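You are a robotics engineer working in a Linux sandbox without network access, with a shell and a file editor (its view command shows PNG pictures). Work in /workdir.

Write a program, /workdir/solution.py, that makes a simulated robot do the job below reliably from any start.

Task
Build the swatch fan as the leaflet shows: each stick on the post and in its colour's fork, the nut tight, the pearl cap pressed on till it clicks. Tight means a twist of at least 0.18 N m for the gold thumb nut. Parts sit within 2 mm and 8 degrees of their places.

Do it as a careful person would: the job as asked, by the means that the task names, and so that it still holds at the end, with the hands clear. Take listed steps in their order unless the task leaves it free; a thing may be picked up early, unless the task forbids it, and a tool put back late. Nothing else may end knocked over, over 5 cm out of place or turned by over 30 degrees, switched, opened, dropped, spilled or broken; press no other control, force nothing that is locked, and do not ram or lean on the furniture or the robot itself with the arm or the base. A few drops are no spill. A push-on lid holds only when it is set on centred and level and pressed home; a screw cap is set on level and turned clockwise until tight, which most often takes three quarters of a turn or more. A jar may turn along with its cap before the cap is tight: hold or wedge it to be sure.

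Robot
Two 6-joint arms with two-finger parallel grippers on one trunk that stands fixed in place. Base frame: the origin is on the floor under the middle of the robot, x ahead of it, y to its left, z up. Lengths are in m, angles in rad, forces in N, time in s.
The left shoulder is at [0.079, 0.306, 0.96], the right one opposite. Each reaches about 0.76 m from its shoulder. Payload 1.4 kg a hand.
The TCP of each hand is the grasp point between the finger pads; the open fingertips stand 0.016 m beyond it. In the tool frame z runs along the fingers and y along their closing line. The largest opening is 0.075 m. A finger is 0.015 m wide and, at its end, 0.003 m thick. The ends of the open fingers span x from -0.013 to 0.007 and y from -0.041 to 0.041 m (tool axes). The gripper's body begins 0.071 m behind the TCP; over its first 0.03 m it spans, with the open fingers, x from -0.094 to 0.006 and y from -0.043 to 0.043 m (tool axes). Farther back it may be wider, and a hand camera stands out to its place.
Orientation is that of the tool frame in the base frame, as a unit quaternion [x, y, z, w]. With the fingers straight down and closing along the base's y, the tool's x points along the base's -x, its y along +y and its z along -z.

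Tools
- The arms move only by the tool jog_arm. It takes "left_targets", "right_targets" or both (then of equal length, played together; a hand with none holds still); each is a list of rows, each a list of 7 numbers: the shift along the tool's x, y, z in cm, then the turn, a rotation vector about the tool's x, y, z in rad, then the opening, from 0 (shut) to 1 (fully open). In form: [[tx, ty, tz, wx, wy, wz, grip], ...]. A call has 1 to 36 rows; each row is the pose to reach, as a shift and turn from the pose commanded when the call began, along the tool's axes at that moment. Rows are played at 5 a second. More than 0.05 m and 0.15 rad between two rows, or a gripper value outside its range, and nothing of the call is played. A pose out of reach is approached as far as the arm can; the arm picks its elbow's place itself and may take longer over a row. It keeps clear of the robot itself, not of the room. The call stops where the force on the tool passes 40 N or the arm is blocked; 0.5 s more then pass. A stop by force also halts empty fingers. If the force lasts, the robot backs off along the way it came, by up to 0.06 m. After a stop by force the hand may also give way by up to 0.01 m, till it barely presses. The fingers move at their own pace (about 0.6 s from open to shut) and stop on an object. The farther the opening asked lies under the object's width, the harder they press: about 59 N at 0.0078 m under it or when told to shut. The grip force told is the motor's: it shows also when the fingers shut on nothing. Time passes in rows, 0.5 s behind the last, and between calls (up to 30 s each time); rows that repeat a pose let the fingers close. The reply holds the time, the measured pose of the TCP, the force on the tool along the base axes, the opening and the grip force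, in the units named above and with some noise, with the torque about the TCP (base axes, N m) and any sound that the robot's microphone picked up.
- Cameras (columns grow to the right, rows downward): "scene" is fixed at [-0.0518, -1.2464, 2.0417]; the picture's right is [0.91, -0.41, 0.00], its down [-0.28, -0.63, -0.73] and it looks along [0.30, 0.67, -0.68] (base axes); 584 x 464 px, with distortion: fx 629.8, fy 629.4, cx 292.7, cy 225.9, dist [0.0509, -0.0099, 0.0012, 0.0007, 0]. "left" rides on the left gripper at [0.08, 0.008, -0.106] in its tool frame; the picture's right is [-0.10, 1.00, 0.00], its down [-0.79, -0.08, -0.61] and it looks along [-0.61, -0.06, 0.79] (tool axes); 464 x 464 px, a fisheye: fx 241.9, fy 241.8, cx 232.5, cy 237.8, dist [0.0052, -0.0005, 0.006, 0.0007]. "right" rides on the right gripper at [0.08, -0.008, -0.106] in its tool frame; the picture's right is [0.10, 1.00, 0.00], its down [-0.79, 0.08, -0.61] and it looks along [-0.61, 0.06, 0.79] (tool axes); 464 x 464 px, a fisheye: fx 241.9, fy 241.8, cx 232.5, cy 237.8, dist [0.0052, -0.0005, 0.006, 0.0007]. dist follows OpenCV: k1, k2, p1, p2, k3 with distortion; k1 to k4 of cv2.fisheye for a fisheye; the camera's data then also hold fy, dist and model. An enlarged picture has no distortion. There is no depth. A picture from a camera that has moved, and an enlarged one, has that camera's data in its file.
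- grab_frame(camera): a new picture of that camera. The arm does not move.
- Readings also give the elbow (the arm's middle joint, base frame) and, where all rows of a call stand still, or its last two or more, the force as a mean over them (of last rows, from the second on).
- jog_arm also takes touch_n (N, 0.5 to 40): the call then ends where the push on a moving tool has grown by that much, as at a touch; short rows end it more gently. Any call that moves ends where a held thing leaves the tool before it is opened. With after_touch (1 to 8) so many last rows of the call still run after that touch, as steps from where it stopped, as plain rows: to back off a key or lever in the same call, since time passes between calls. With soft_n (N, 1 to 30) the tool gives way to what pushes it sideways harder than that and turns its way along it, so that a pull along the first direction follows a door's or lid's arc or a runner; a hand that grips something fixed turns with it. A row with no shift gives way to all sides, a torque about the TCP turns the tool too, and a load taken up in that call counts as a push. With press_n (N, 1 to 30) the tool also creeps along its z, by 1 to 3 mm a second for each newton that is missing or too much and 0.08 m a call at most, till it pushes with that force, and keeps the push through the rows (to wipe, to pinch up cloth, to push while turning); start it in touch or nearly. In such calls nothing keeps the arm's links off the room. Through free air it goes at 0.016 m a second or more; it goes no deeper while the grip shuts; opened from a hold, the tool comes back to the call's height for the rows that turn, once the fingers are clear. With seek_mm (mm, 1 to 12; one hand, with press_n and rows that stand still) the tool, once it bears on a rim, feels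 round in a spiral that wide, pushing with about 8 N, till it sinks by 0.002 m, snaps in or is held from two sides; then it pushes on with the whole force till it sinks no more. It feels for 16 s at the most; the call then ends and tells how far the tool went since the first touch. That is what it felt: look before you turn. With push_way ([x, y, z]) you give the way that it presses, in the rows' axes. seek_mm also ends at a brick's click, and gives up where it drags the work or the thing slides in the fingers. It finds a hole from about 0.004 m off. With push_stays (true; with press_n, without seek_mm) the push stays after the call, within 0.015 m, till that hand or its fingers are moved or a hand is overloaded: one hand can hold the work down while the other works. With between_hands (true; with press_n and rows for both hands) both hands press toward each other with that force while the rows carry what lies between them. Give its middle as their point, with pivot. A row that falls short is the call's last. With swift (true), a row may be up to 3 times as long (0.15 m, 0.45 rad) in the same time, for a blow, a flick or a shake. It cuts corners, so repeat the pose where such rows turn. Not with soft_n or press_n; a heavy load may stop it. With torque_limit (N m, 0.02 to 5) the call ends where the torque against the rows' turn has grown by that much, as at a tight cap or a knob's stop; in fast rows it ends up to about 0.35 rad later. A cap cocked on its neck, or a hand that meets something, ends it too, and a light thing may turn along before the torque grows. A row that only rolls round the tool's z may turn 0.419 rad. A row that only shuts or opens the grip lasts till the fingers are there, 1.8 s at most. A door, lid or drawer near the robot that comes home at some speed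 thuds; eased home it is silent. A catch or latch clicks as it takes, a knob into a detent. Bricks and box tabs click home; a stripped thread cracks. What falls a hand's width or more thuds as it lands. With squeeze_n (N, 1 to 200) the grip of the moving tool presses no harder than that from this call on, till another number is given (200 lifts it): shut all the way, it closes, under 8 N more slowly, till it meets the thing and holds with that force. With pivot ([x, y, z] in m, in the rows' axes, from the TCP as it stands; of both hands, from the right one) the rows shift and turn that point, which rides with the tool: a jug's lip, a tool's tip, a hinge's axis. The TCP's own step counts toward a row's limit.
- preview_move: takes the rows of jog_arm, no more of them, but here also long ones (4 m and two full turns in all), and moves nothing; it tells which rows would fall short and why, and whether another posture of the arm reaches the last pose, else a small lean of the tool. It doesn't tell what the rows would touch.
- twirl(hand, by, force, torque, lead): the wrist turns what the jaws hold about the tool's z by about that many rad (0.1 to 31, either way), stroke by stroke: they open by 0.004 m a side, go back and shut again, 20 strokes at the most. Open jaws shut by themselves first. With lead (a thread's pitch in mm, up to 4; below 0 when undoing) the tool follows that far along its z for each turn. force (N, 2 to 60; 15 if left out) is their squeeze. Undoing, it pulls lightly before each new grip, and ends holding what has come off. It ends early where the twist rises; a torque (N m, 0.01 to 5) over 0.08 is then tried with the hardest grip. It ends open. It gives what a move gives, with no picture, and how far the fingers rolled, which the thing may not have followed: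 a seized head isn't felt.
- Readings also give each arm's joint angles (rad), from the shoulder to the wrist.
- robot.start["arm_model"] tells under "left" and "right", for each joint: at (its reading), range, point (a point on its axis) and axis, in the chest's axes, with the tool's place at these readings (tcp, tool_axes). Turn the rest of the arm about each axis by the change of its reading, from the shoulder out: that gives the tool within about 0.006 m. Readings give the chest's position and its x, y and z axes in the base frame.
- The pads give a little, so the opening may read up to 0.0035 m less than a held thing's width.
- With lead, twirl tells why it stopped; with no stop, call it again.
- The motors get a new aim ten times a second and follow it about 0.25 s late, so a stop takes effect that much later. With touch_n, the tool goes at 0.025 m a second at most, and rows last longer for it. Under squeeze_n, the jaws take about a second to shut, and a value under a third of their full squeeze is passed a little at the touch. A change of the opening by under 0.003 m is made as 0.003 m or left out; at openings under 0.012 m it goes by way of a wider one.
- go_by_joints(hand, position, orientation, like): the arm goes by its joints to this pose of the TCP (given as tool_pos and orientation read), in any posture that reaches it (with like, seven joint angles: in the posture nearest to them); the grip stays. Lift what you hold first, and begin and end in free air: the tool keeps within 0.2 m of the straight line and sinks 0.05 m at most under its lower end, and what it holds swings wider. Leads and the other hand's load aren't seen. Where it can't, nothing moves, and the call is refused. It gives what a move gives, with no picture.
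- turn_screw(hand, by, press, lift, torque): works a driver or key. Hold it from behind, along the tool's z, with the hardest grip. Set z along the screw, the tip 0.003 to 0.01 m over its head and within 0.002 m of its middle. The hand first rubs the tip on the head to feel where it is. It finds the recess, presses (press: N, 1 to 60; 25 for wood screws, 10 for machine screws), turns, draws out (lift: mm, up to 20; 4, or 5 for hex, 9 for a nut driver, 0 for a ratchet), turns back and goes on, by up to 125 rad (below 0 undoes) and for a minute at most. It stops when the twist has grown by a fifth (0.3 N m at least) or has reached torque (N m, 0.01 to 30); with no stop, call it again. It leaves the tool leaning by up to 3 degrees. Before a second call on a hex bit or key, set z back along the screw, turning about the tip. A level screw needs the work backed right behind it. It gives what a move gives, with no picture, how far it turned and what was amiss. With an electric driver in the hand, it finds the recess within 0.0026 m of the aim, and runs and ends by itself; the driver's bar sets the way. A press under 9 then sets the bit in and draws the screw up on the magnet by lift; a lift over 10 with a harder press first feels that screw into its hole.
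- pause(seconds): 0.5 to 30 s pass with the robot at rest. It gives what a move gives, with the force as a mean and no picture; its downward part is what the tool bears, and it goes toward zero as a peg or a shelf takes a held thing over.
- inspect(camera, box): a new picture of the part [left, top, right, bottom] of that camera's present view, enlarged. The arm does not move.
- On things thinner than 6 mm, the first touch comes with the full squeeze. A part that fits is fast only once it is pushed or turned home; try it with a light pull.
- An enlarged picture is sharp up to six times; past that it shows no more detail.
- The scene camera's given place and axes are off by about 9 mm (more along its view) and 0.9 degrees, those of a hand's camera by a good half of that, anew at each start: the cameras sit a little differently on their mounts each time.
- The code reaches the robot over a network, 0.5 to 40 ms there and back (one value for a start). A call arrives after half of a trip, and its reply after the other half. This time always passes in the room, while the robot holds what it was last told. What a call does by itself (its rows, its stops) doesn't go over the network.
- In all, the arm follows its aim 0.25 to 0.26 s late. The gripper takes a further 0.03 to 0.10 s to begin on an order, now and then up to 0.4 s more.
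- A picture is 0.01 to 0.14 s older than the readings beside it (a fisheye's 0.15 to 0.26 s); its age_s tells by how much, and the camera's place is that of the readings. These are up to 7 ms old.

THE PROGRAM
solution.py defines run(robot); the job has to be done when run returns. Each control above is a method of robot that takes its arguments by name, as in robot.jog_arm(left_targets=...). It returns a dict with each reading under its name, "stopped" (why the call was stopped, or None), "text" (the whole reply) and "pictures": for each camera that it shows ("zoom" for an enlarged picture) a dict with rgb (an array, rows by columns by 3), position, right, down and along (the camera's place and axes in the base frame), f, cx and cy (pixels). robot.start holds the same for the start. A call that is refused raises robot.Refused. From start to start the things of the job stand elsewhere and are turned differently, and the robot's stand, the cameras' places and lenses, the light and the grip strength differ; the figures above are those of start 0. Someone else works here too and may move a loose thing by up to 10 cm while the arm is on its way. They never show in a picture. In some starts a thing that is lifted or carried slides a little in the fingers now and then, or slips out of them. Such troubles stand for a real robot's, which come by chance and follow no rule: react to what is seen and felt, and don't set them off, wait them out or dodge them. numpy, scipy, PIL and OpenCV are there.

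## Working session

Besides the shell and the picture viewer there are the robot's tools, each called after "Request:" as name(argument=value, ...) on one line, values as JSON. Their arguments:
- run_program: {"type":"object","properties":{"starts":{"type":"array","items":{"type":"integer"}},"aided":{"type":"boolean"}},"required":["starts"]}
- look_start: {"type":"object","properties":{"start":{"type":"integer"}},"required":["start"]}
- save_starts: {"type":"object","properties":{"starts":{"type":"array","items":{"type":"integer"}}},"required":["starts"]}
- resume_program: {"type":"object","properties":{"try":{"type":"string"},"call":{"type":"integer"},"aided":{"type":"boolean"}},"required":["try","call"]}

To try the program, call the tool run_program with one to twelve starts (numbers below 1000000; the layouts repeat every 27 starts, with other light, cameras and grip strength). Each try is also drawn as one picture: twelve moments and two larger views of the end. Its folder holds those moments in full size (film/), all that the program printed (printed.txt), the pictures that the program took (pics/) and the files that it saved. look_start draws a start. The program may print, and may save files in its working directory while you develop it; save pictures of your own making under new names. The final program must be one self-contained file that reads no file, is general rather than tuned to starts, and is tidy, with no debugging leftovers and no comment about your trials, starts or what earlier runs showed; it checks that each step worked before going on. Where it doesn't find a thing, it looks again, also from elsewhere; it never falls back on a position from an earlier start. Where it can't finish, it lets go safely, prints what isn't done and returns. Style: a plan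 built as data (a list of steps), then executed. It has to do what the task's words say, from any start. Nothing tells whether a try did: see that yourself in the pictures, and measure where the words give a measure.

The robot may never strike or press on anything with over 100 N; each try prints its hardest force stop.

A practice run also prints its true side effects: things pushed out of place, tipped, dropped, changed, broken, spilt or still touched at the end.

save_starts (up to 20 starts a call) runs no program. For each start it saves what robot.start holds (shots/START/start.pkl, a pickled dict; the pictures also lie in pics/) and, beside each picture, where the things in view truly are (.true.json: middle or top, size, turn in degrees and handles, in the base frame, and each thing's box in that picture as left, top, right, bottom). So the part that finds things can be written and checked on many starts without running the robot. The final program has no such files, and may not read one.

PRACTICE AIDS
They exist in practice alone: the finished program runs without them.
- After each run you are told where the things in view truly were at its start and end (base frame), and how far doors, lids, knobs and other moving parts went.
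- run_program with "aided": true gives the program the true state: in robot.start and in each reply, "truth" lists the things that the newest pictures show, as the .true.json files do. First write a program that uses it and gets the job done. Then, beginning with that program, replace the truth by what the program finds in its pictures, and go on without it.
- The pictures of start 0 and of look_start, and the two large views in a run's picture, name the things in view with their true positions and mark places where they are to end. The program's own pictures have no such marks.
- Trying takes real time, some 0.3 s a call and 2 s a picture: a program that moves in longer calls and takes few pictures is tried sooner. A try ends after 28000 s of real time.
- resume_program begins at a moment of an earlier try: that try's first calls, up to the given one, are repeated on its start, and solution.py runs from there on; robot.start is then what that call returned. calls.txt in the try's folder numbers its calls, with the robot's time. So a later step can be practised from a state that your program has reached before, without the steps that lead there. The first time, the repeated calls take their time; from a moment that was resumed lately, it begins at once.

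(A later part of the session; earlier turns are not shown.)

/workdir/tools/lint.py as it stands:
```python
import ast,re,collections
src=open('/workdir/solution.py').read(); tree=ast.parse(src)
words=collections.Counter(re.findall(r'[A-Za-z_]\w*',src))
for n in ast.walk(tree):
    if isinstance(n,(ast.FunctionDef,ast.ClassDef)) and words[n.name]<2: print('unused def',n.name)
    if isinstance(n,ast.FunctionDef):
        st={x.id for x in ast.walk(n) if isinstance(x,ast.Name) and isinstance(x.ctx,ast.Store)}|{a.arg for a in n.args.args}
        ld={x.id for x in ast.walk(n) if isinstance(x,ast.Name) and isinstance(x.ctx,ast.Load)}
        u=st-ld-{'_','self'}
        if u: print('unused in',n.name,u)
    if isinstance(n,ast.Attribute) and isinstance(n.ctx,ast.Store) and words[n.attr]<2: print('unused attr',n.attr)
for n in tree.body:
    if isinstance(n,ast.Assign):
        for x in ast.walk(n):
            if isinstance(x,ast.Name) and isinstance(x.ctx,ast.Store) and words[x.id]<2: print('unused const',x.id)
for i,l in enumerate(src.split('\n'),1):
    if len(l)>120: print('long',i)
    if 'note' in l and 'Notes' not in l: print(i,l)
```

```bash
cd /workdir; python3 tools/land.py 031 | cut -c1-130; grep "at part\|not seen\|stand up\|measured [a-z]* [a-z]* \[\|grip [lr]" runs/031_start165/out.txt | cut -c1-130; grep -B6 -A25 "TROUBLE" runs/031_start185/out.txt | cut -c1-200
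```

```text
031_start163 hub  | est 75.5 true 76.0 r 5.0 | est 70.9 true 71.0 r 1.0 | feels 1 last 70.9 then true 65.0
031_start163 thumb  | est 76.4 true 75.5 r 4.0 | est 75.9 true 76.5 r 3.2 | feels 5 last 73.0 then true 64.5
031_start163 pearl  | est 77.2 true 76.0 r 4.5 | est 72.4 true 72.0 r 0.0 | feels 1 last 72.4 then true 68.0
031_start165 hub  | est 75.0 true 76.0 r 5.8 | est 76.1 true 76.0 r 2.2 | feels 2 last 69.8 then true 64.0
031_start165 thumb  | est 75.3 true 76.5 r 5.8 | est 76.0 true 75.5 r 1.4 | feels 2 last 71.5 then true 61.5
031_start165 pearl  | est 75.3 true 76.0 r 5.8 | est 70.8 true 71.0 r 0.0 | feels 1 last 70.8 then true 68.0
031_start166 hub  | est 76.1 true 76.0 r 4.5 | est 71.8 true 70.0 r 0.0 | feels 1 last 71.8 then true 63.0
031_start166 thumb  | est 74.2 true 76.5 r 4.5 | est 69.6 true 70.5 r 0.0 | feels 1 last 69.6 then true 62.5
031_start166 pearl  | est 76.3 true 76.0 r 4.1 | est 75.9 true 76.0 r 3.6 | feels 5 last 72.4 then true 68.0
031_start168 hub  | est 74.2 true 76.0 r 5.0 | est 72.2 true 72.0 r 0.0 | feels 1 last 72.2 then true 63.0
031_start168 thumb  | est 74.1 true 75.5 r 5.4 | est 71.2 true 71.5 r 0.0 | feels 1 last 71.2 then true 64.5
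031_start168 pearl  | est 74.6 true 76.0 r 4.5 | est 69.4 true 70.0 r 0.0 | feels 1 last 69.4 then true 68.0
031_start171 hub  | est 75.5 true 76.0 r 3.6 | est 70.1 true 70.0 r 1.4 | feels 1 last 70.1 then true 63.0
031_start171 thumb  | est 76.0 true 75.5 r 3.2 | est 70.9 true 70.5 r 0.0 | feels 1 last 70.9 then true 63.5
031_start171 pearl  | est 76.7 true 76.0 r 4.1 | est 75.8 true 76.0 r 3.0 | feels 5 last 72.4 then true 68.0
031_start177 hub  | est 75.1 true 76.0 r 4.5 | est 73.2 true 71.0 r 1.0 | feels 1 last 73.2 then true 59.0
031_start177 thumb  | est 76.3 true 76.5 r 4.5 | est 75.8 true 75.5 r 1.4 | feels 2 last 72.7 then true 61.5
031_start177 pearl  | est 76.4 true 76.0 r 4.2 | est 75.3 true 76.0 r 2.0 | feels 4 last 74.0 then true 68.0
031_start179 hub  | est 75.6 true 76.0 r 5.0 | est 76.0 true 76.0 r 2.8 | feels 3 last 72.6 then true 64.0
031_start179 thumb  | est 76.5 true 75.5 r 3.2 | est 76.3 true 76.5 r 2.2 | feels 13 last 70.9 then true 59.5
031_start179 pearl  | est 76.0 true 76.0 r 4.2 | est 72.6 true 73.0 r 0.0 | feels 1 last 72.6 then true 68.0
031_start180 hub  | est 76.6 true 76.0 r 5.0 | est 70.8 true 71.0 r 1.0 | feels 1 last 70.8 then true 65.0
031_start180 thumb  | est 76.4 true 76.5 r 5.8 | est 72.2 true 72.5 r 1.0 | feels 1 last 72.2 then true 64.5
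031_start180 pearl  | est 76.9 true 76.0 r 5.0 | est 72.2 true 72.0 r 1.0 | feels 1 last 72.2 then true 68.0
031_start184 hub  | est 75.5 true 76.0 r 5.7 | est 70.0 true 70.0 r 0.0 | feels 1 last 70.0 then true 64.0
031_start184 thumb  | est 76.0 true 75.5 r 3.6 | est 71.6 true 71.5 r 0.0 | feels 1 last 71.6 then true 62.5
031_start184 pearl  | est 76.5 true 76.0 r 4.5 | est 73.4 true 73.0 r 1.0 | feels 1 last 73.4 then true 68.0
031_start185 hub  | est 76.4 true 76.0 r 5.0 | est 76.0 true 76.0 r 2.2 | feels 2 last 72.4 then true 63.0
031_start185 thumb  | est 76.2 true 75.5 r 7.3 | est 70.6 true 70.5 r 1.4 | feels 1 last 70.6 then true 61.5
031_start185 pearl  | est 76.9 true 76.0 r 6.7 | est 73.7 true 74.0 r 1.0 | feels 1 last 73.7 then true 68.0
031_start186 hub  | est 75.8 true 76.0 r 4.5 | est 70.0 true 70.0 r 1.0 | feels 1 last 70.0 then true 62.0
031_start186 thumb  | est 76.0 true 76.5 r 5.1 | est 76.2 true 75.5 r 2.0 | feels 3 last 70.5 then true 61.5
031_start186 pearl  | est 76.3 true 76.0 r 4.5 | est 69.7 true 69.0 r 1.0 | feels 1 last 69.7 then true 68.0
031_start188 hub  | est 76.0 true 76.0 r 7.2 | est 70.3 true 70.0 r 1.0 | feels 1 last 70.3 then true 64.0
031_start188 thumb  | est 76.2 true 75.5 r 7.3 | est 75.8 true 76.5 r 2.2 | feels 3 last 71.1 then true 62.5
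031_start188 pearl  | est 76.7 true 76.0 r 5.7 | est 70.1 true 69.0 r 1.0 | feels 1 last 70.1 then true 68.0
[407/138]   measured hub cover [ 675.55 -280.72  740.28] tilt [1, 1] [np.float64(0.96), np.float64(0.95)]
[407/138]   grip right yaw -7 pitch 35 cost 1.442 footing [0.13] headroom 0.00978
[409/139]   at part 0.8503 [ 16.2    1.65 -32.21] depth -0.3448
[412/140]   at part 0.6924 [ 3.25 -2.5  -0.87] depth 0.3347
[414/141]   at part 0.7058 [-1.04  1.57 -0.31] depth 0.1922
[416/142]   at part 0.7093 [-1.68  1.84 -3.32] depth 0.03491
[420/143]   stand up at [ 404.53 -378.59  760.99] pitch 30 tilt 5.369 cost -0.1177 headroom 0.0482
[430/145]   measured hub cover [ 406.62 -380.76  743.34] tilt [1, 1] [np.float64(0.9), np.float64(0.9)]
[430/145]   grip right yaw 84 pitch 0 cost -0.06683 footing [0.06] headroom 0.06684
[452/149]   measured hub cover [ 406.87 -380.81  743.02] tilt [1, 1] [np.float64(0.9), np.float64(0.9)]
[452/149]   grip right yaw 49 pitch 0 cost -0.09222 footing [0.05] headroom 0.06652
[454/150]   at part 0.8617 [  2.33   0.88 -31.68] depth 0.9839
[457/151]   at part 0.9701 [ 0.2  -0.82 -1.26] depth 0.5196
[492/167]   measured thumb nut [ 464.65 -258.92  755.46] tilt [1, 2] [np.float64(0.9), np.float64(0.83)]
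[492/167]   grip right yaw -7 pitch 0 cost 0.3532 footing [0.2] headroom 0.07796
[494/168]   at part 0.9205 [  0.06   0.04 -32.34] depth 0.02837
[497/169]   at part 0.9698 [1.67 1.39 0.83] depth 0.09587
[499/170]   at part 0.9447 [-0.46  1.27 -0.68] depth 0.1701
[671/192]   measured pearl cap [521.04 -84.75 748.2 ] tilt [89, 90] [np.float64(0.98), np.float64(0.72)]
[671/192]   grip right yaw 64 pitch 10 cost 2.838 footing [0.38] headroom 0.04128
[673/193]   at part 0.7596 [  0.2   3.7 -31.4] depth 0.5513
[676/194]   at part 0.7188 [-2.33 -1.34 -0.5 ] depth 0.4428
[678/195]   at part 0.7119 [-2.8  -2.13 -0.14] depth 0.3298
[680/196]   at part 0.6954 [-3.   -0.91 -0.51] depth 0.5604
[683/197]   stand up at [ 413.11 -380.84  758.88] pitch 10 tilt 89.87 cost 1.618 headroom 0.08776
[693/199]   measured pearl cap [ 412.23 -380.67  747.78] tilt [91, 90] [np.float64(0.96), np.float64(0.99)]
[693/199]   grip right yaw -8 pitch -15 cost 1.009 footing [0.17] headroom 0.06123
[695/200]   at part 0.9654 [-12.95   3.82 -30.71] depth 2.522
[698/201]   at part 0.9793 [-3.46  1.16 -1.25] depth 1.271
[700/202]   at part 0.9632 [-4.56  0.21 -0.69] depth 0.702
[702/203]   at part 0.9693 [-3.75  1.51 -0.33] depth 0.3896
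[707/205]   measured pearl cap [ 412.01 -380.35  748.25] tilt [92, 90] [np.float64(0.96), np.float64(1.0)]
[707/205]   grip right yaw -18 pitch -15 cost 1.905 footing [0.18] headroom 0.06168
[709/206]   at part 0.955 [-10.26   4.75 -30.76] depth 2.075
[712/207]   at part 0.9751 [-3.01  1.42 -1.24] depth 1.377
[714/208]   at part 0.9646 [-4.02  1.74 -0.56] depth 0.7414
[716/209]   at part 0.9594 [-2.29  0.64 -0.18] depth 0.2962
[719/210]   stand up at [ 408.74 -379.78  765.48] pitch 45 tilt 32.71 cost 0.4634 headroom 0.0184
[729/212]   measured pearl cap [ 400.52 -374.25  750.77] tilt [52, 52] [np.float64(0.25), np.float64(0.17)]
[736/216]   measured pearl cap [ 396.46 -376.93  749.5 ] tilt [0, 1] [np.float64(0.98), np.float64(1.0)]
[736/216]   grip right yaw 70 pitch 0 cost -0.02084 footing [0.08] headroom 0.0905
[738/217]   at part 1 [  1.1    0.71 -33.13] depth 0.4337
[741/218]   at part 0.9424 [-0.19 -0.47  0.08] depth 0.6253
[371/130]   stage -1.5 ring [-0.05  0.21  1.21] fork [-0.05  0.43  1.35] F [-0.3, -0.4, -0.8]
[376/131] laid 8 0.75 59 0.84 True 0.2981 0.07123 [0.35 0.09] az 55 30 t 664.3
[376/131] DONE lay the white stick
[379/132] hover 9 left 16 1 [-0.21 -0.69 -0.82  0.01  0.58 -0.14] z 0.7612
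[381/133]   at grip 0.97 [ 0.47 -0.72 -0.37] z 0.7611
[384/133]    >> jog_arm stopped in row 4 (left hand): the held thing left the tool; the commanded pose is now the measured one stopped in row 4 (left hand): the held thing left the tool; the commanded
[385/133] TROUBLE the left arm was stopped: stopped in row 4 (left hand): the held thing left the tool; the commanded pose is now the measured one
[395/136] hover 9 left 12 1 [-2.02  0.33 -0.48 -0.07  0.51  0.15] z 0.7615
[397/137]   at grip 0.97 [-1.47  1.4  -2.5 ] z 0.7612
[399/138]   at grip 0.96 [-2.08  0.18 -1.74] z 0.7612
[401/139]   at grip 0.95 [ 0.85  0.95 -0.69] z 0.761
[406/140]     see 0.88 70 0.79 257 hand [ 0.05 -0.17 -0.06 -0.01  0.01 -0.12] stand [ 2.06 -0.15  0.04  0.25  0.1   0.34]
[408/141]     see 0.92 73 0.77 229 hand [ 0.01  0.02  0.   -0.01  0.01 -0.04] stand [ 0.08 -0.18  0.31 -0.02 -0.01 -0.07]
[408/141]   stage 40 ring [-1.72  0.38 -4.83] fork [-1.72  0.55 -5.59] F [-0.2, -0.1, 0.4]
[410/142]     see 0.97 75 0.8 205 hand [-0.08  0.02  0.15 -0.01  0.05 -0.04] stand [-0.5  -0.02  0.22 -0.04  0.02  0.13]
[410/142]   stage 8 ring [-0.06  0.15 -0.11] fork [-0.06 -0.31 -0.51] F [-0.7, 0.8, -0.8]
[413/143]     see 0.93 61 0.78 193 hand [ 0.01 -0.    0.03 -0.01  0.04 -0.01] stand [-0.03  0.27 -0.    0.04  0.03 -0.05]
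[413/143]   stage -1.5 ring [0.09 0.35 0.74] fork [0.09 0.46 0.6 ] F [0.3, 0.4, -0.8]
[418/144] laid 9 0.79 62 0.89 True 0.6004 0.2954 [0.6  0.57] az 55 30 t 738.5
[418/144] DONE lay the black stick
[427/148] DONE look over the table
[430/150]   spot hub cover [ 465. -168.  750.] 0.9895 0.8805 True [ 467.43 -166.24  746.16]
[434/152]   measured hub cover [ 466.13 -168.18  750.17] tilt [1, 1] [np.float64(0.95), np.float64(0.92)]
[434/152]   grip right yaw 7 pitch 0 cost 0.1611 footing [0.14] headroom 0.07367
[436/153]   at part 0.9371 [ -2.82   3.37 -32.25] depth -0.01665
[439/154]   at part 0.9912 [-1.75  1.61  0.04] depth 0.06242
[441/155]   at part 1 [-0.85  1.43  0.08] depth 0.1358
[443/156]   at part 1 [-0.65  0.59  0.11] depth -0.04153
[444/156]   width 0.0306
[446/157]     held 0.9614 [ 0.37 -0.41 13.46] [-0.02  0.   -1.  ] was [ 0.58  0.   13.39]
[449/158]     held 1 [ 0.31 -0.34 13.77] [-0.02 -0.01 -1.  ] was [ 0.45 -0.42 13.34]
[450/159]     stand 0.85 [382.15  -3.56 740.88] -74.42
```

```bash
cd /workdir; tools/build.sh final; python3 tools/lint.py; cat src/10_geometry.py src/30_vision.py
```

```text
2189 solution.py
"""Builds the swatch fan: ten sticks in their forks, hub cover, thumb nut, pearl cap.

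The hands' cameras do all the measuring.  Every sighting of the fingertips, the
stand or a stick also calibrates the arms, so moves are planned in true
coordinates and then corrected by sight.  Lengths are in m, angles in rad.
"""
from collections import namedtuple
from functools import partial

import cv2
import numpy as np
from scipy import ndimage
from scipy.spatial import cKDTree
from scipy.spatial.transform import Rotation

MM = 1e-3
DEG = np.pi / 180
TABLE = 0.74


class Trouble(Exception):
    """A step did not work out; it may be tried again."""


# ---------------------------------------------------------------- geometry

def norm(v):
    return np.linalg.norm(v, axis=-1)


def unit(v):
    return v / np.maximum(norm(v), 1e-12)[..., None]


def wrap(angle):
    return (angle + np.pi) % (2 * np.pi) - np.pi


def heading(angle):
    return np.stack([np.cos(angle), np.sin(angle), np.zeros_like(angle)], -1)


def grid(*axes):
    """All combinations of the values given for each axis, one to a row."""
    return np.stack(np.meshgrid(*axes, indexing="ij"), -1).reshape(-1, len(axes))


def span(half, step):
    count = int(round(half / step))
    return np.arange(-count, count + 1) * step


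def rot(vector):
    vector = np.array(vector, float)
    return Rotation.from_rotvec(vector.reshape(-1, 3)).as_matrix().reshape(vector.shape + (3,))


def rotvec(matrix):
    return Rotation.from_matrix(matrix.reshape(-1, 3, 3)).as_rotvec().reshape(matrix.shape[:-1])


def frame(rotation, place=(0, 0, 0)):
    place = np.asarray(place, float)
    pose = np.zeros(np.broadcast_shapes(rotation.shape[:-2], place.shape[:-1]) + (4, 4))
    pose[..., :3, :3], pose[..., :3, 3], pose[..., 3, 3] = rotation, place, 1
    return pose


def shift(x=0.0, y=0.0, z=0.0):
    return frame(np.eye(3), (x, y, z))


def turn(axis, angle, place=(0, 0, 0)):
    return frame(rot(np.multiply.outer(angle, np.eye(3)["xyz".index(axis)])), place)


def twist(vector):
    """The pose of six numbers: a shift and a rotation vector."""
    return frame(rot(vector[..., 3:]), vector[..., :3])


def untwist(pose):
    return np.concatenate([pose[..., :3, 3], rotvec(pose[..., :3, :3])], -1)


def gap(start, goal):
    """Shift and rotation vector from one pose to another, along the base's axes."""
    turned = goal[..., :3, :3] @ np.swapaxes(start[..., :3, :3], -1, -2)
    return np.concatenate([goal[..., :3, 3] - start[..., :3, 3], rotvec(turned)], -1)


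def carry(pose, points):
    return np.asarray(points, float) @ np.swapaxes(pose[..., :3, :3], -1, -2) + (
        pose[:3, 3] if pose.ndim == 2 else pose[..., None, :3, 3])


def yaw_of(pose):
    return np.arctan2(pose[1, 0], pose[0, 0])


def tilt_of(pose):
    return np.arccos(np.clip(pose[2, 2], -1, 1))


def raised(pose, height):
    return shift(z=height) @ pose


def levelled(pose, height):
    return turn("z", yaw_of(pose), (*pose[:2, 3], height))


def downward(place, yaw, pitch=0.0):
    """Tool pose with the fingers down, the camera looking along yaw, the tips swung ahead by pitch."""
    return turn("z", yaw, place) @ turn("y", np.pi - pitch)


inv = np.linalg.inv


class Chain:
    """An arm's joints as the readings tell them."""

    MOVING = [0, 1, 3, 4, 5, 6]

    def __init__(self, start, side):
        model = start["arm_model"][side]
        chest = frame(np.array(start["chest axes"]).T, start["chest position"])
        self.home = np.array(model["at"])[self.MOVING]
        self.low, self.high = np.array(model["range"])[self.MOVING].T
        self.points = carry(chest, model["point"])[self.MOVING]
        self.axes = unit(np.array(model["axis"])[self.MOVING] @ chest[:3, :3].T)
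        self.tool = twist(untwist(chest @ frame(np.array(model["tool_axes"]).T, model["tcp"])))

    def forward(self, joints):
        """Tool pose and Jacobian, for one set of joint angles or many."""
        turns = rot((joints - self.home)[..., None] * self.axes)
        links = frame(turns, self.points - np.einsum("...ij,...j->...i", turns, self.points))
        for j in range(1, 6):
            links[..., j, :, :] = links[..., j - 1, :, :] @ links[..., j, :, :]
        pose = links[..., 5, :, :] @ self.tool
        axes = np.einsum("...ij,...j->...i", links[..., :3, :3], self.axes)
        points = np.einsum("...ij,...j->...i", links[..., :3, :3], self.points) + links[..., :3, 3]
        columns = np.concatenate([np.cross(axes, pose[..., None, :3, 3] - points), axes], -1)
        return pose, np.swapaxes(columns, -1, -2)

    def bearing(self, place):
        """Direction of a place as seen from the first joint."""
        return np.arctan2(place[..., 1] - self.points[0, 1], place[..., 0] - self.points[0, 0])

    def inverse(self, goal):
        """Joint angles for the goal, and whether they get there."""
        joints = np.broadcast_to(self.home, goal.shape[:-2] + (6,)).copy()
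        for _ in range(25):
            pose, jacobian = self.forward(joints)
            error = gap(pose, goal)
            if np.abs(error).max() < 1e-6:
                break
            across = np.swapaxes(jacobian, -1, -2)
            step = (across @ np.linalg.solve(jacobian @ across + 1e-5 * np.eye(6), error[..., None]))[..., 0]
            joints += step * (0.5 / np.maximum(np.abs(step).max(-1, keepdims=True), 0.5))
            joints[..., 2] = np.maximum(joints[..., 2], 0.3)
        return joints, np.abs(error).max(-1) < 1e-3

    def room(self, joints):
        """How far the joints are from their stops and the elbow from stretching, in rad."""
        to_stops = np.minimum(joints - self.low, self.high - joints).min(-1)
        return np.minimum(to_stops, (joints[..., 2] - 0.45) / 2)


# ---------------------------------------------------------------- pictures

GREY = 160.0
Fit = namedtuple("Fit", "pose information support count")


def given_pose(picture):
    axes = np.array([picture["right"], picture["down"], picture["along"]]).T
    return twist(untwist(frame(axes, picture["position"])))


def sample(image, pixels):
    flat = pixels.reshape(-1, 2).astype(np.float32)
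    padded = np.vstack([flat, np.zeros((1024 - len(flat) % 1024, 2), np.float32)]).reshape(-1, 1024, 2)
    values = cv2.remap(image, padded, None, cv2.INTER_LINEAR, borderMode=cv2.BORDER_REPLICATE)
    return values.reshape(-1, *image.shape[2:])[:len(flat)].reshape(pixels.shape[:-1] + image.shape[2:])


def blur(image, sigma):
    return cv2.GaussianBlur(image, (0, 0), sigma)


class Lens:
    def __init__(self, picture):
        self.focal = np.array([picture["f"], picture.get("fy", picture["f"])], float)
        self.centre = np.array([picture["cx"], picture["cy"]], float)
        self.size = np.array(picture["rgb"].shape[1::-1]) - 1.0
        self.fisheye = picture.get("model") == "fisheye"
        self.bend = np.r_[picture["dist"][::-1], 1] if self.fisheye else None

    def project(self, points):
        """Pixels of points in the camera's frame."""
        if self.fisheye:
            radius = norm(points[..., :2]) + 1e-12
            angle = np.arctan2(radius, points[..., 2])
            scale = angle * np.polyval(self.bend, angle ** 2) / radius
        else:
            scale = 1 / np.maximum(points[..., 2], 1e-4)
        return points[..., :2] * scale[..., None] * self.focal + self.centre

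    def shows(self, points):
        pixels = self.project(points)
        return ((pixels > 3) & (pixels < self.size - 3)).all(-1) & (points[..., 2] > 0.5 * norm(points))


class View:
    """A picture from a hand's camera, balanced so that the table is a plain grey."""

    def __init__(self, picture, arm):
        self.arm, self.lens, self.width = arm, Lens(picture), arm.width
        self.raw = picture["rgb"].astype(np.float32)
        plain = given_pose(picture)
        if self.lens.fisheye:
            self.joints = arm.chain.inverse(plain @ inv(arm.given_mount))[0]
            self.aside = np.eye(4)
        else:
            ahead = frame((arm.chain.forward(arm.joints)[0] @ arm.given_mount)[:3, :3], plain[:3, 3])
            self.joints = arm.chain.inverse(ahead @ inv(arm.given_mount))[0]
            self.aside = inv(ahead) @ plain
        self.calibrated = self.tool_pose = None

    @property
    def tool(self):
        """The tool's pose when the picture was taken, by the newest calibration."""
        if self.calibrated is not self.arm.errors:
            self.calibrated = self.arm.errors
            self.tool_pose = self.arm.tool_at(self.joints)
        return self.tool_pose

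    @property
    def camera(self):
        return self.tool @ self.arm.camera_on_tool() @ self.aside

    @property
    def eye(self):
        return self.camera[:3, 3]

    @property
    def image(self):
        return self.raw * self.arm.gain.astype(np.float32)

    def pixels(self, points):
        return self.lens.project(carry(inv(self.camera), points))

    def sees(self, points):
        """Which points are in the picture and not behind the gripper."""
        to_tool = inv(self.tool)
        local, eye = carry(to_tool, points), carry(to_tool, self.eye)
        part = (eye[0] - 7 * MM) / np.maximum(eye[0] - local[..., 0], 1e-6)
        y, z = np.moveaxis((eye + (local - eye) * part[..., None])[..., 1:], -1, 0)
        outer = self.width / 2 + np.interp(z, np.array([-50, -12, 15]) * MM, np.array([27, 9, 4.5]) * MM)
        hidden = (z < -58 * MM) & (np.abs(y) < outer + 10 * MM)
        for side in (-1, 1):
            inner = side * eye[1] + (self.width / 2 - side * eye[1]) * (1 - 4.7 * (TIP - z))
            inner = np.minimum(inner, self.width / 2) - 1.2 * MM
            hidden |= (z < TIP + 1.5 * MM) & (side * y > inner) & (side * y < outer)
        return self.lens.shows(carry(inv(self.camera), points)) & ~(hidden & (part < 1))

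    def at_height(self, point, height):
        """The point at that height on the line of sight through the given one."""
        return point + (self.eye - point) * (height - point[2]) / (self.eye - point)[2]

    def plan_view(self, area, height):
        """The picture laid onto a level plane, and where it shows that plane."""
        points = area.points(height)
        return sample(blur(self.image, 0.5), self.pixels(points)), self.sees(points)

    def balance(self):
        """Sets this camera's gain from the bare table in the picture."""
        points = grid(np.arange(0.33, 0.6, 0.005), self.eye[1] + span(0.25, 0.005), [TABLE])
        colours = sample(blur(self.raw, 1.5), self.pixels(points[self.sees(points)])) + 1
        tint = colours / colours.mean(1, keepdims=True)
        plain = colours[norm(tint - np.median(tint, 0)) < np.percentile(norm(tint - np.median(tint, 0)), 50)]
        bright = plain.mean(1)
        low, high = np.percentile(bright, [50, 85])
        self.arm.gain = GREY / plain[(bright >= low) & (bright <= high)].mean(0)


class Area:
    """A rectangle of the table, cut into square cells."""

    def __init__(self, xs, ys, cell):
        self.xs, self.ys, self.cell = np.arange(*xs, cell), np.arange(*ys, cell), cell

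    def points(self, height):
        return grid(self.xs, self.ys, [height]).reshape(len(self.xs), len(self.ys), 3)

    def kernel_points(self, radius):
        steps = span(radius, self.cell)
        return np.meshgrid(steps, steps, indexing="ij")

    def peaks(self, score, count, apart):
        """The best places of a score map, with their cells."""
        score, found = score.copy(), []
        for _ in range(count):
            i, j = np.unravel_index(score.argmax(), score.shape)
            found.append((np.array([self.xs[i], self.ys[j]]), (i, j)))
            score[np.hypot(self.xs[:, None] - self.xs[i], self.ys - self.ys[j]) < apart] = -np.inf
        return found


def correlate(image, kernel):
    return cv2.filter2D(image.astype(np.float32), -1, kernel.astype(np.float32), borderType=cv2.BORDER_CONSTANT)


# A model is a function of the eye's place in the thing's own frame.  It gives
# the edges to be seen from there, a row for each sample: its point, the way out
# of the thing, the way along the edge, the colour inside less the colour outside
# (zero: unknown), and a weight.

def edges(points, outward, along, contrast, weight=1.0):
    points = np.asarray(points, float)
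    parts = [np.broadcast_to(np.asarray(part, float), points.shape) for part in (outward, along, contrast)]
    return np.hstack([points, *parts, np.broadcast_to(np.reshape(weight, (-1, 1)), (len(points), 1))])


def circle(middle, radius, count, contrast, weight=1.0):
    angles = (np.arange(count) + 0.5) * 2 * np.pi / count
    return edges(middle + radius * heading(angles), heading(angles), heading(angles + np.pi / 2), contrast, weight)


def straight(start, end, count, outward, contrast, weight=1.0):
    """A straight edge; its ends are given in mm."""
    points = np.linspace(start, end, count) * MM
    return edges(points, outward, unit(np.subtract(end, start)), contrast, weight)


def placed(pose, model_edges):
    moved = model_edges.copy()
    moved[:, :3] = carry(pose, model_edges[:, :3])
    moved[:, 3:9] = (model_edges[:, 3:9].reshape(-1, 3) @ pose[:3, :3].T).reshape(-1, 6)
    return moved


def behind(points, eye, pose, xs, half_width):
    """Which points a flat rectangle, lying in the pose's xy plane, hides from the eye."""
    local, eye = carry(inv(pose), points), carry(inv(pose), eye)
    under = local[:, 2] * np.sign(eye[2]) < -0.6 * MM
    hit = eye + (local - eye) * (eye[2] / np.where(under, eye[2] - local[:, 2], 1))[:, None]
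    return under & (hit[:, 0] > xs[0]) & (hit[:, 0] < xs[1]) & (np.abs(hit[:, 1]) < half_width)


def visible_edges(view, model, pose, masked=True):
    found = model(carry(inv(pose), view.eye))
    return found[view.sees(carry(pose, found[:, :3]))] if masked else found


def search(view, model, pose, offsets, depth, masked=True, most=90):
    """The pose, of those offset from the given one, whose edges have most of their contrast, and that share."""
    found = visible_edges(view, model, pose, masked)
    if len(found) < 8:
        return pose, 0.0
    found = found[np.linspace(0, len(found) - 1, min(most, len(found))).astype(int)]
    size = depth * view.lens.focal[0] / norm(view.eye - pose[:3, 3])
    image = blur(view.image, max(0.4 * size, 0.5))
    poses = pose @ twist(offsets)
    seen = inv(view.camera) @ poses
    inside, outside = (sample(image, view.lens.project(carry(seen, found[:, :3] + side * depth * found[:, 3:6])))
                       for side in (-1, 1))
    contrast, step = found[:, 9:12], inside - outside
    along = (step * unit(contrast)).sum(-1)
    stray = norm(step - along[..., None] * unit(contrast))
    share = np.clip((along - 0.5 * stray) / (0.5 * norm(contrast) + 1e-6), -0.3, 1)
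    share = np.where(norm(contrast) > 0, share, np.minimum(norm(step) / 30, 1))
    scores = share @ found[:, 12] / found[:, 12].sum()
    return poses[scores.argmax()], scores.max()


def trace(image, lens, seen, found, reach):
    """For each edge sample: the edge's pixel in the picture, its normal, and how clear it is."""
    points = carry(seen, found[:, :3])
    pixels = lens.project(points)
    outward, along = (lens.project(points + 1e-4 * found[:, i:i + 3] @ seen[:3, :3].T) - pixels for i in (3, 6))
    along = unit(along)
    normal = along[:, ::-1] * [1, -1]
    normal *= np.where((normal * outward).sum(1) < 0, -1, 1)[:, None]
    steps = span(reach + 2, 0.5)
    lines = pixels[:, None] + steps[:, None] * normal[:, None]
    profile = sum(sample(image, lines + side * along[:, None]) for side in (-0.8, 0, 0.8)) / 3
    slope = -2 * ndimage.gaussian_filter1d(profile, 1.2, axis=1, order=1, mode="nearest")
    contrast = found[:, 9:12]
    slope = np.where(norm(contrast)[:, None] > 0, (slope * unit(contrast)[:, None]).sum(-1), norm(slope))
    peak = (slope[:, 1:-1] >= slope[:, :-2]) & (slope[:, 1:-1] > slope[:, 2:])
    merit = np.where(peak, np.minimum(slope[:, 1:-1], 40), 0) * np.exp(-(steps[1:-1] / reach) ** 2 / 2)
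    rows, best = np.arange(len(found)), merit.argmax(1) + 1
    before, top, after = (slope[rows, best + i] for i in (-1, 0, 1))
    distance = steps[best] + np.clip(0.25 * (before - after) / np.minimum(before - 2 * top + after, -1e-6), -0.5, 0.5)
    clear = np.clip((top - 2.5) / 12, 0, 1) * (merit.max(1) > 0)
    return pixels + distance[:, None] * normal, normal, clear


def refine(view, model, pose, doubt, reach=3 * MM, expected=None, masked=True):
    """Fits a model to the edges in the view.  doubt tells how far it may be from the expected pose."""
    expected = pose if expected is None else expected
    prior = np.diag(1 / np.asarray(doubt) ** 2)
    image, to_camera = view.image, inv(view.camera)
    for shrink in (1.0, 0.7, 0.45, 0.3, 0.2, 0.2):
        found = visible_edges(view, model, pose, masked)
        if len(found) < 4:
            return Fit(pose, np.zeros((6, 6)), 0.0, 0)
        scale = view.lens.focal[0] / norm(view.eye - pose[:3, 3])
        pixels, noise = max(shrink * reach * scale, 1.3, 0.4 * MM * scale), max(0.35, 0.15 * MM * scale)
        target, normal, clear = trace(image, view.lens, to_camera @ pose, found, pixels)
        for _ in range(3):
            nudged = pose @ twist(np.vstack([np.zeros(6), 1e-6 * np.eye(6)]))
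            off = ((view.lens.project(carry(to_camera @ nudged, found[:, :3])) - target) * normal).sum(-1)
            rate, off = (off[1:] - off[0]).T * 1e6, off[0]
            weight = clear * found[:, 12] / (1 + (off / (0.45 * pixels)) ** 2) ** 2 / (2 * noise) ** 2
            information = rate.T @ (rate * weight[:, None])
            slope = rate.T @ (weight * off) + prior @ untwist(inv(expected) @ pose)
            pose = pose @ twist(-np.linalg.solve(information + prior, slope))
    near = (clear > 0.1) & (np.abs(off) < 2.2 * noise)
    return Fit(pose, information, np.average(near, weights=found[:, 12]), near.sum())


def agreement(view, model, pose):
    """The share of a model's edges that the picture shows just where they should be."""
    found = visible_edges(view, model, pose)
    if len(found) < 8:
        return 0.0
    target, normal, clear = trace(view.image, view.lens, inv(view.camera) @ pose, found, 1.5)
    off = ((view.pixels(carry(pose, found[:, :3])) - target) * normal).sum(1)
    return np.average(clear * np.exp(-(off / 0.6) ** 2), weights=found[:, 12])


def spread(xy, z, tilt, yaw):
    """Allowed errors of a pose, from mm and degrees."""
    return np.r_[np.array([xy, xy, z]) * MM, np.array([tilt, tilt, yaw]) * DEG]


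def nudges(xy, z=(0,), yaw=(0,)):
    """Offsets for a search, from mm and degrees."""
    return grid(xy, xy, z, [0], [0], yaw) * np.repeat([MM, DEG], 3)
```

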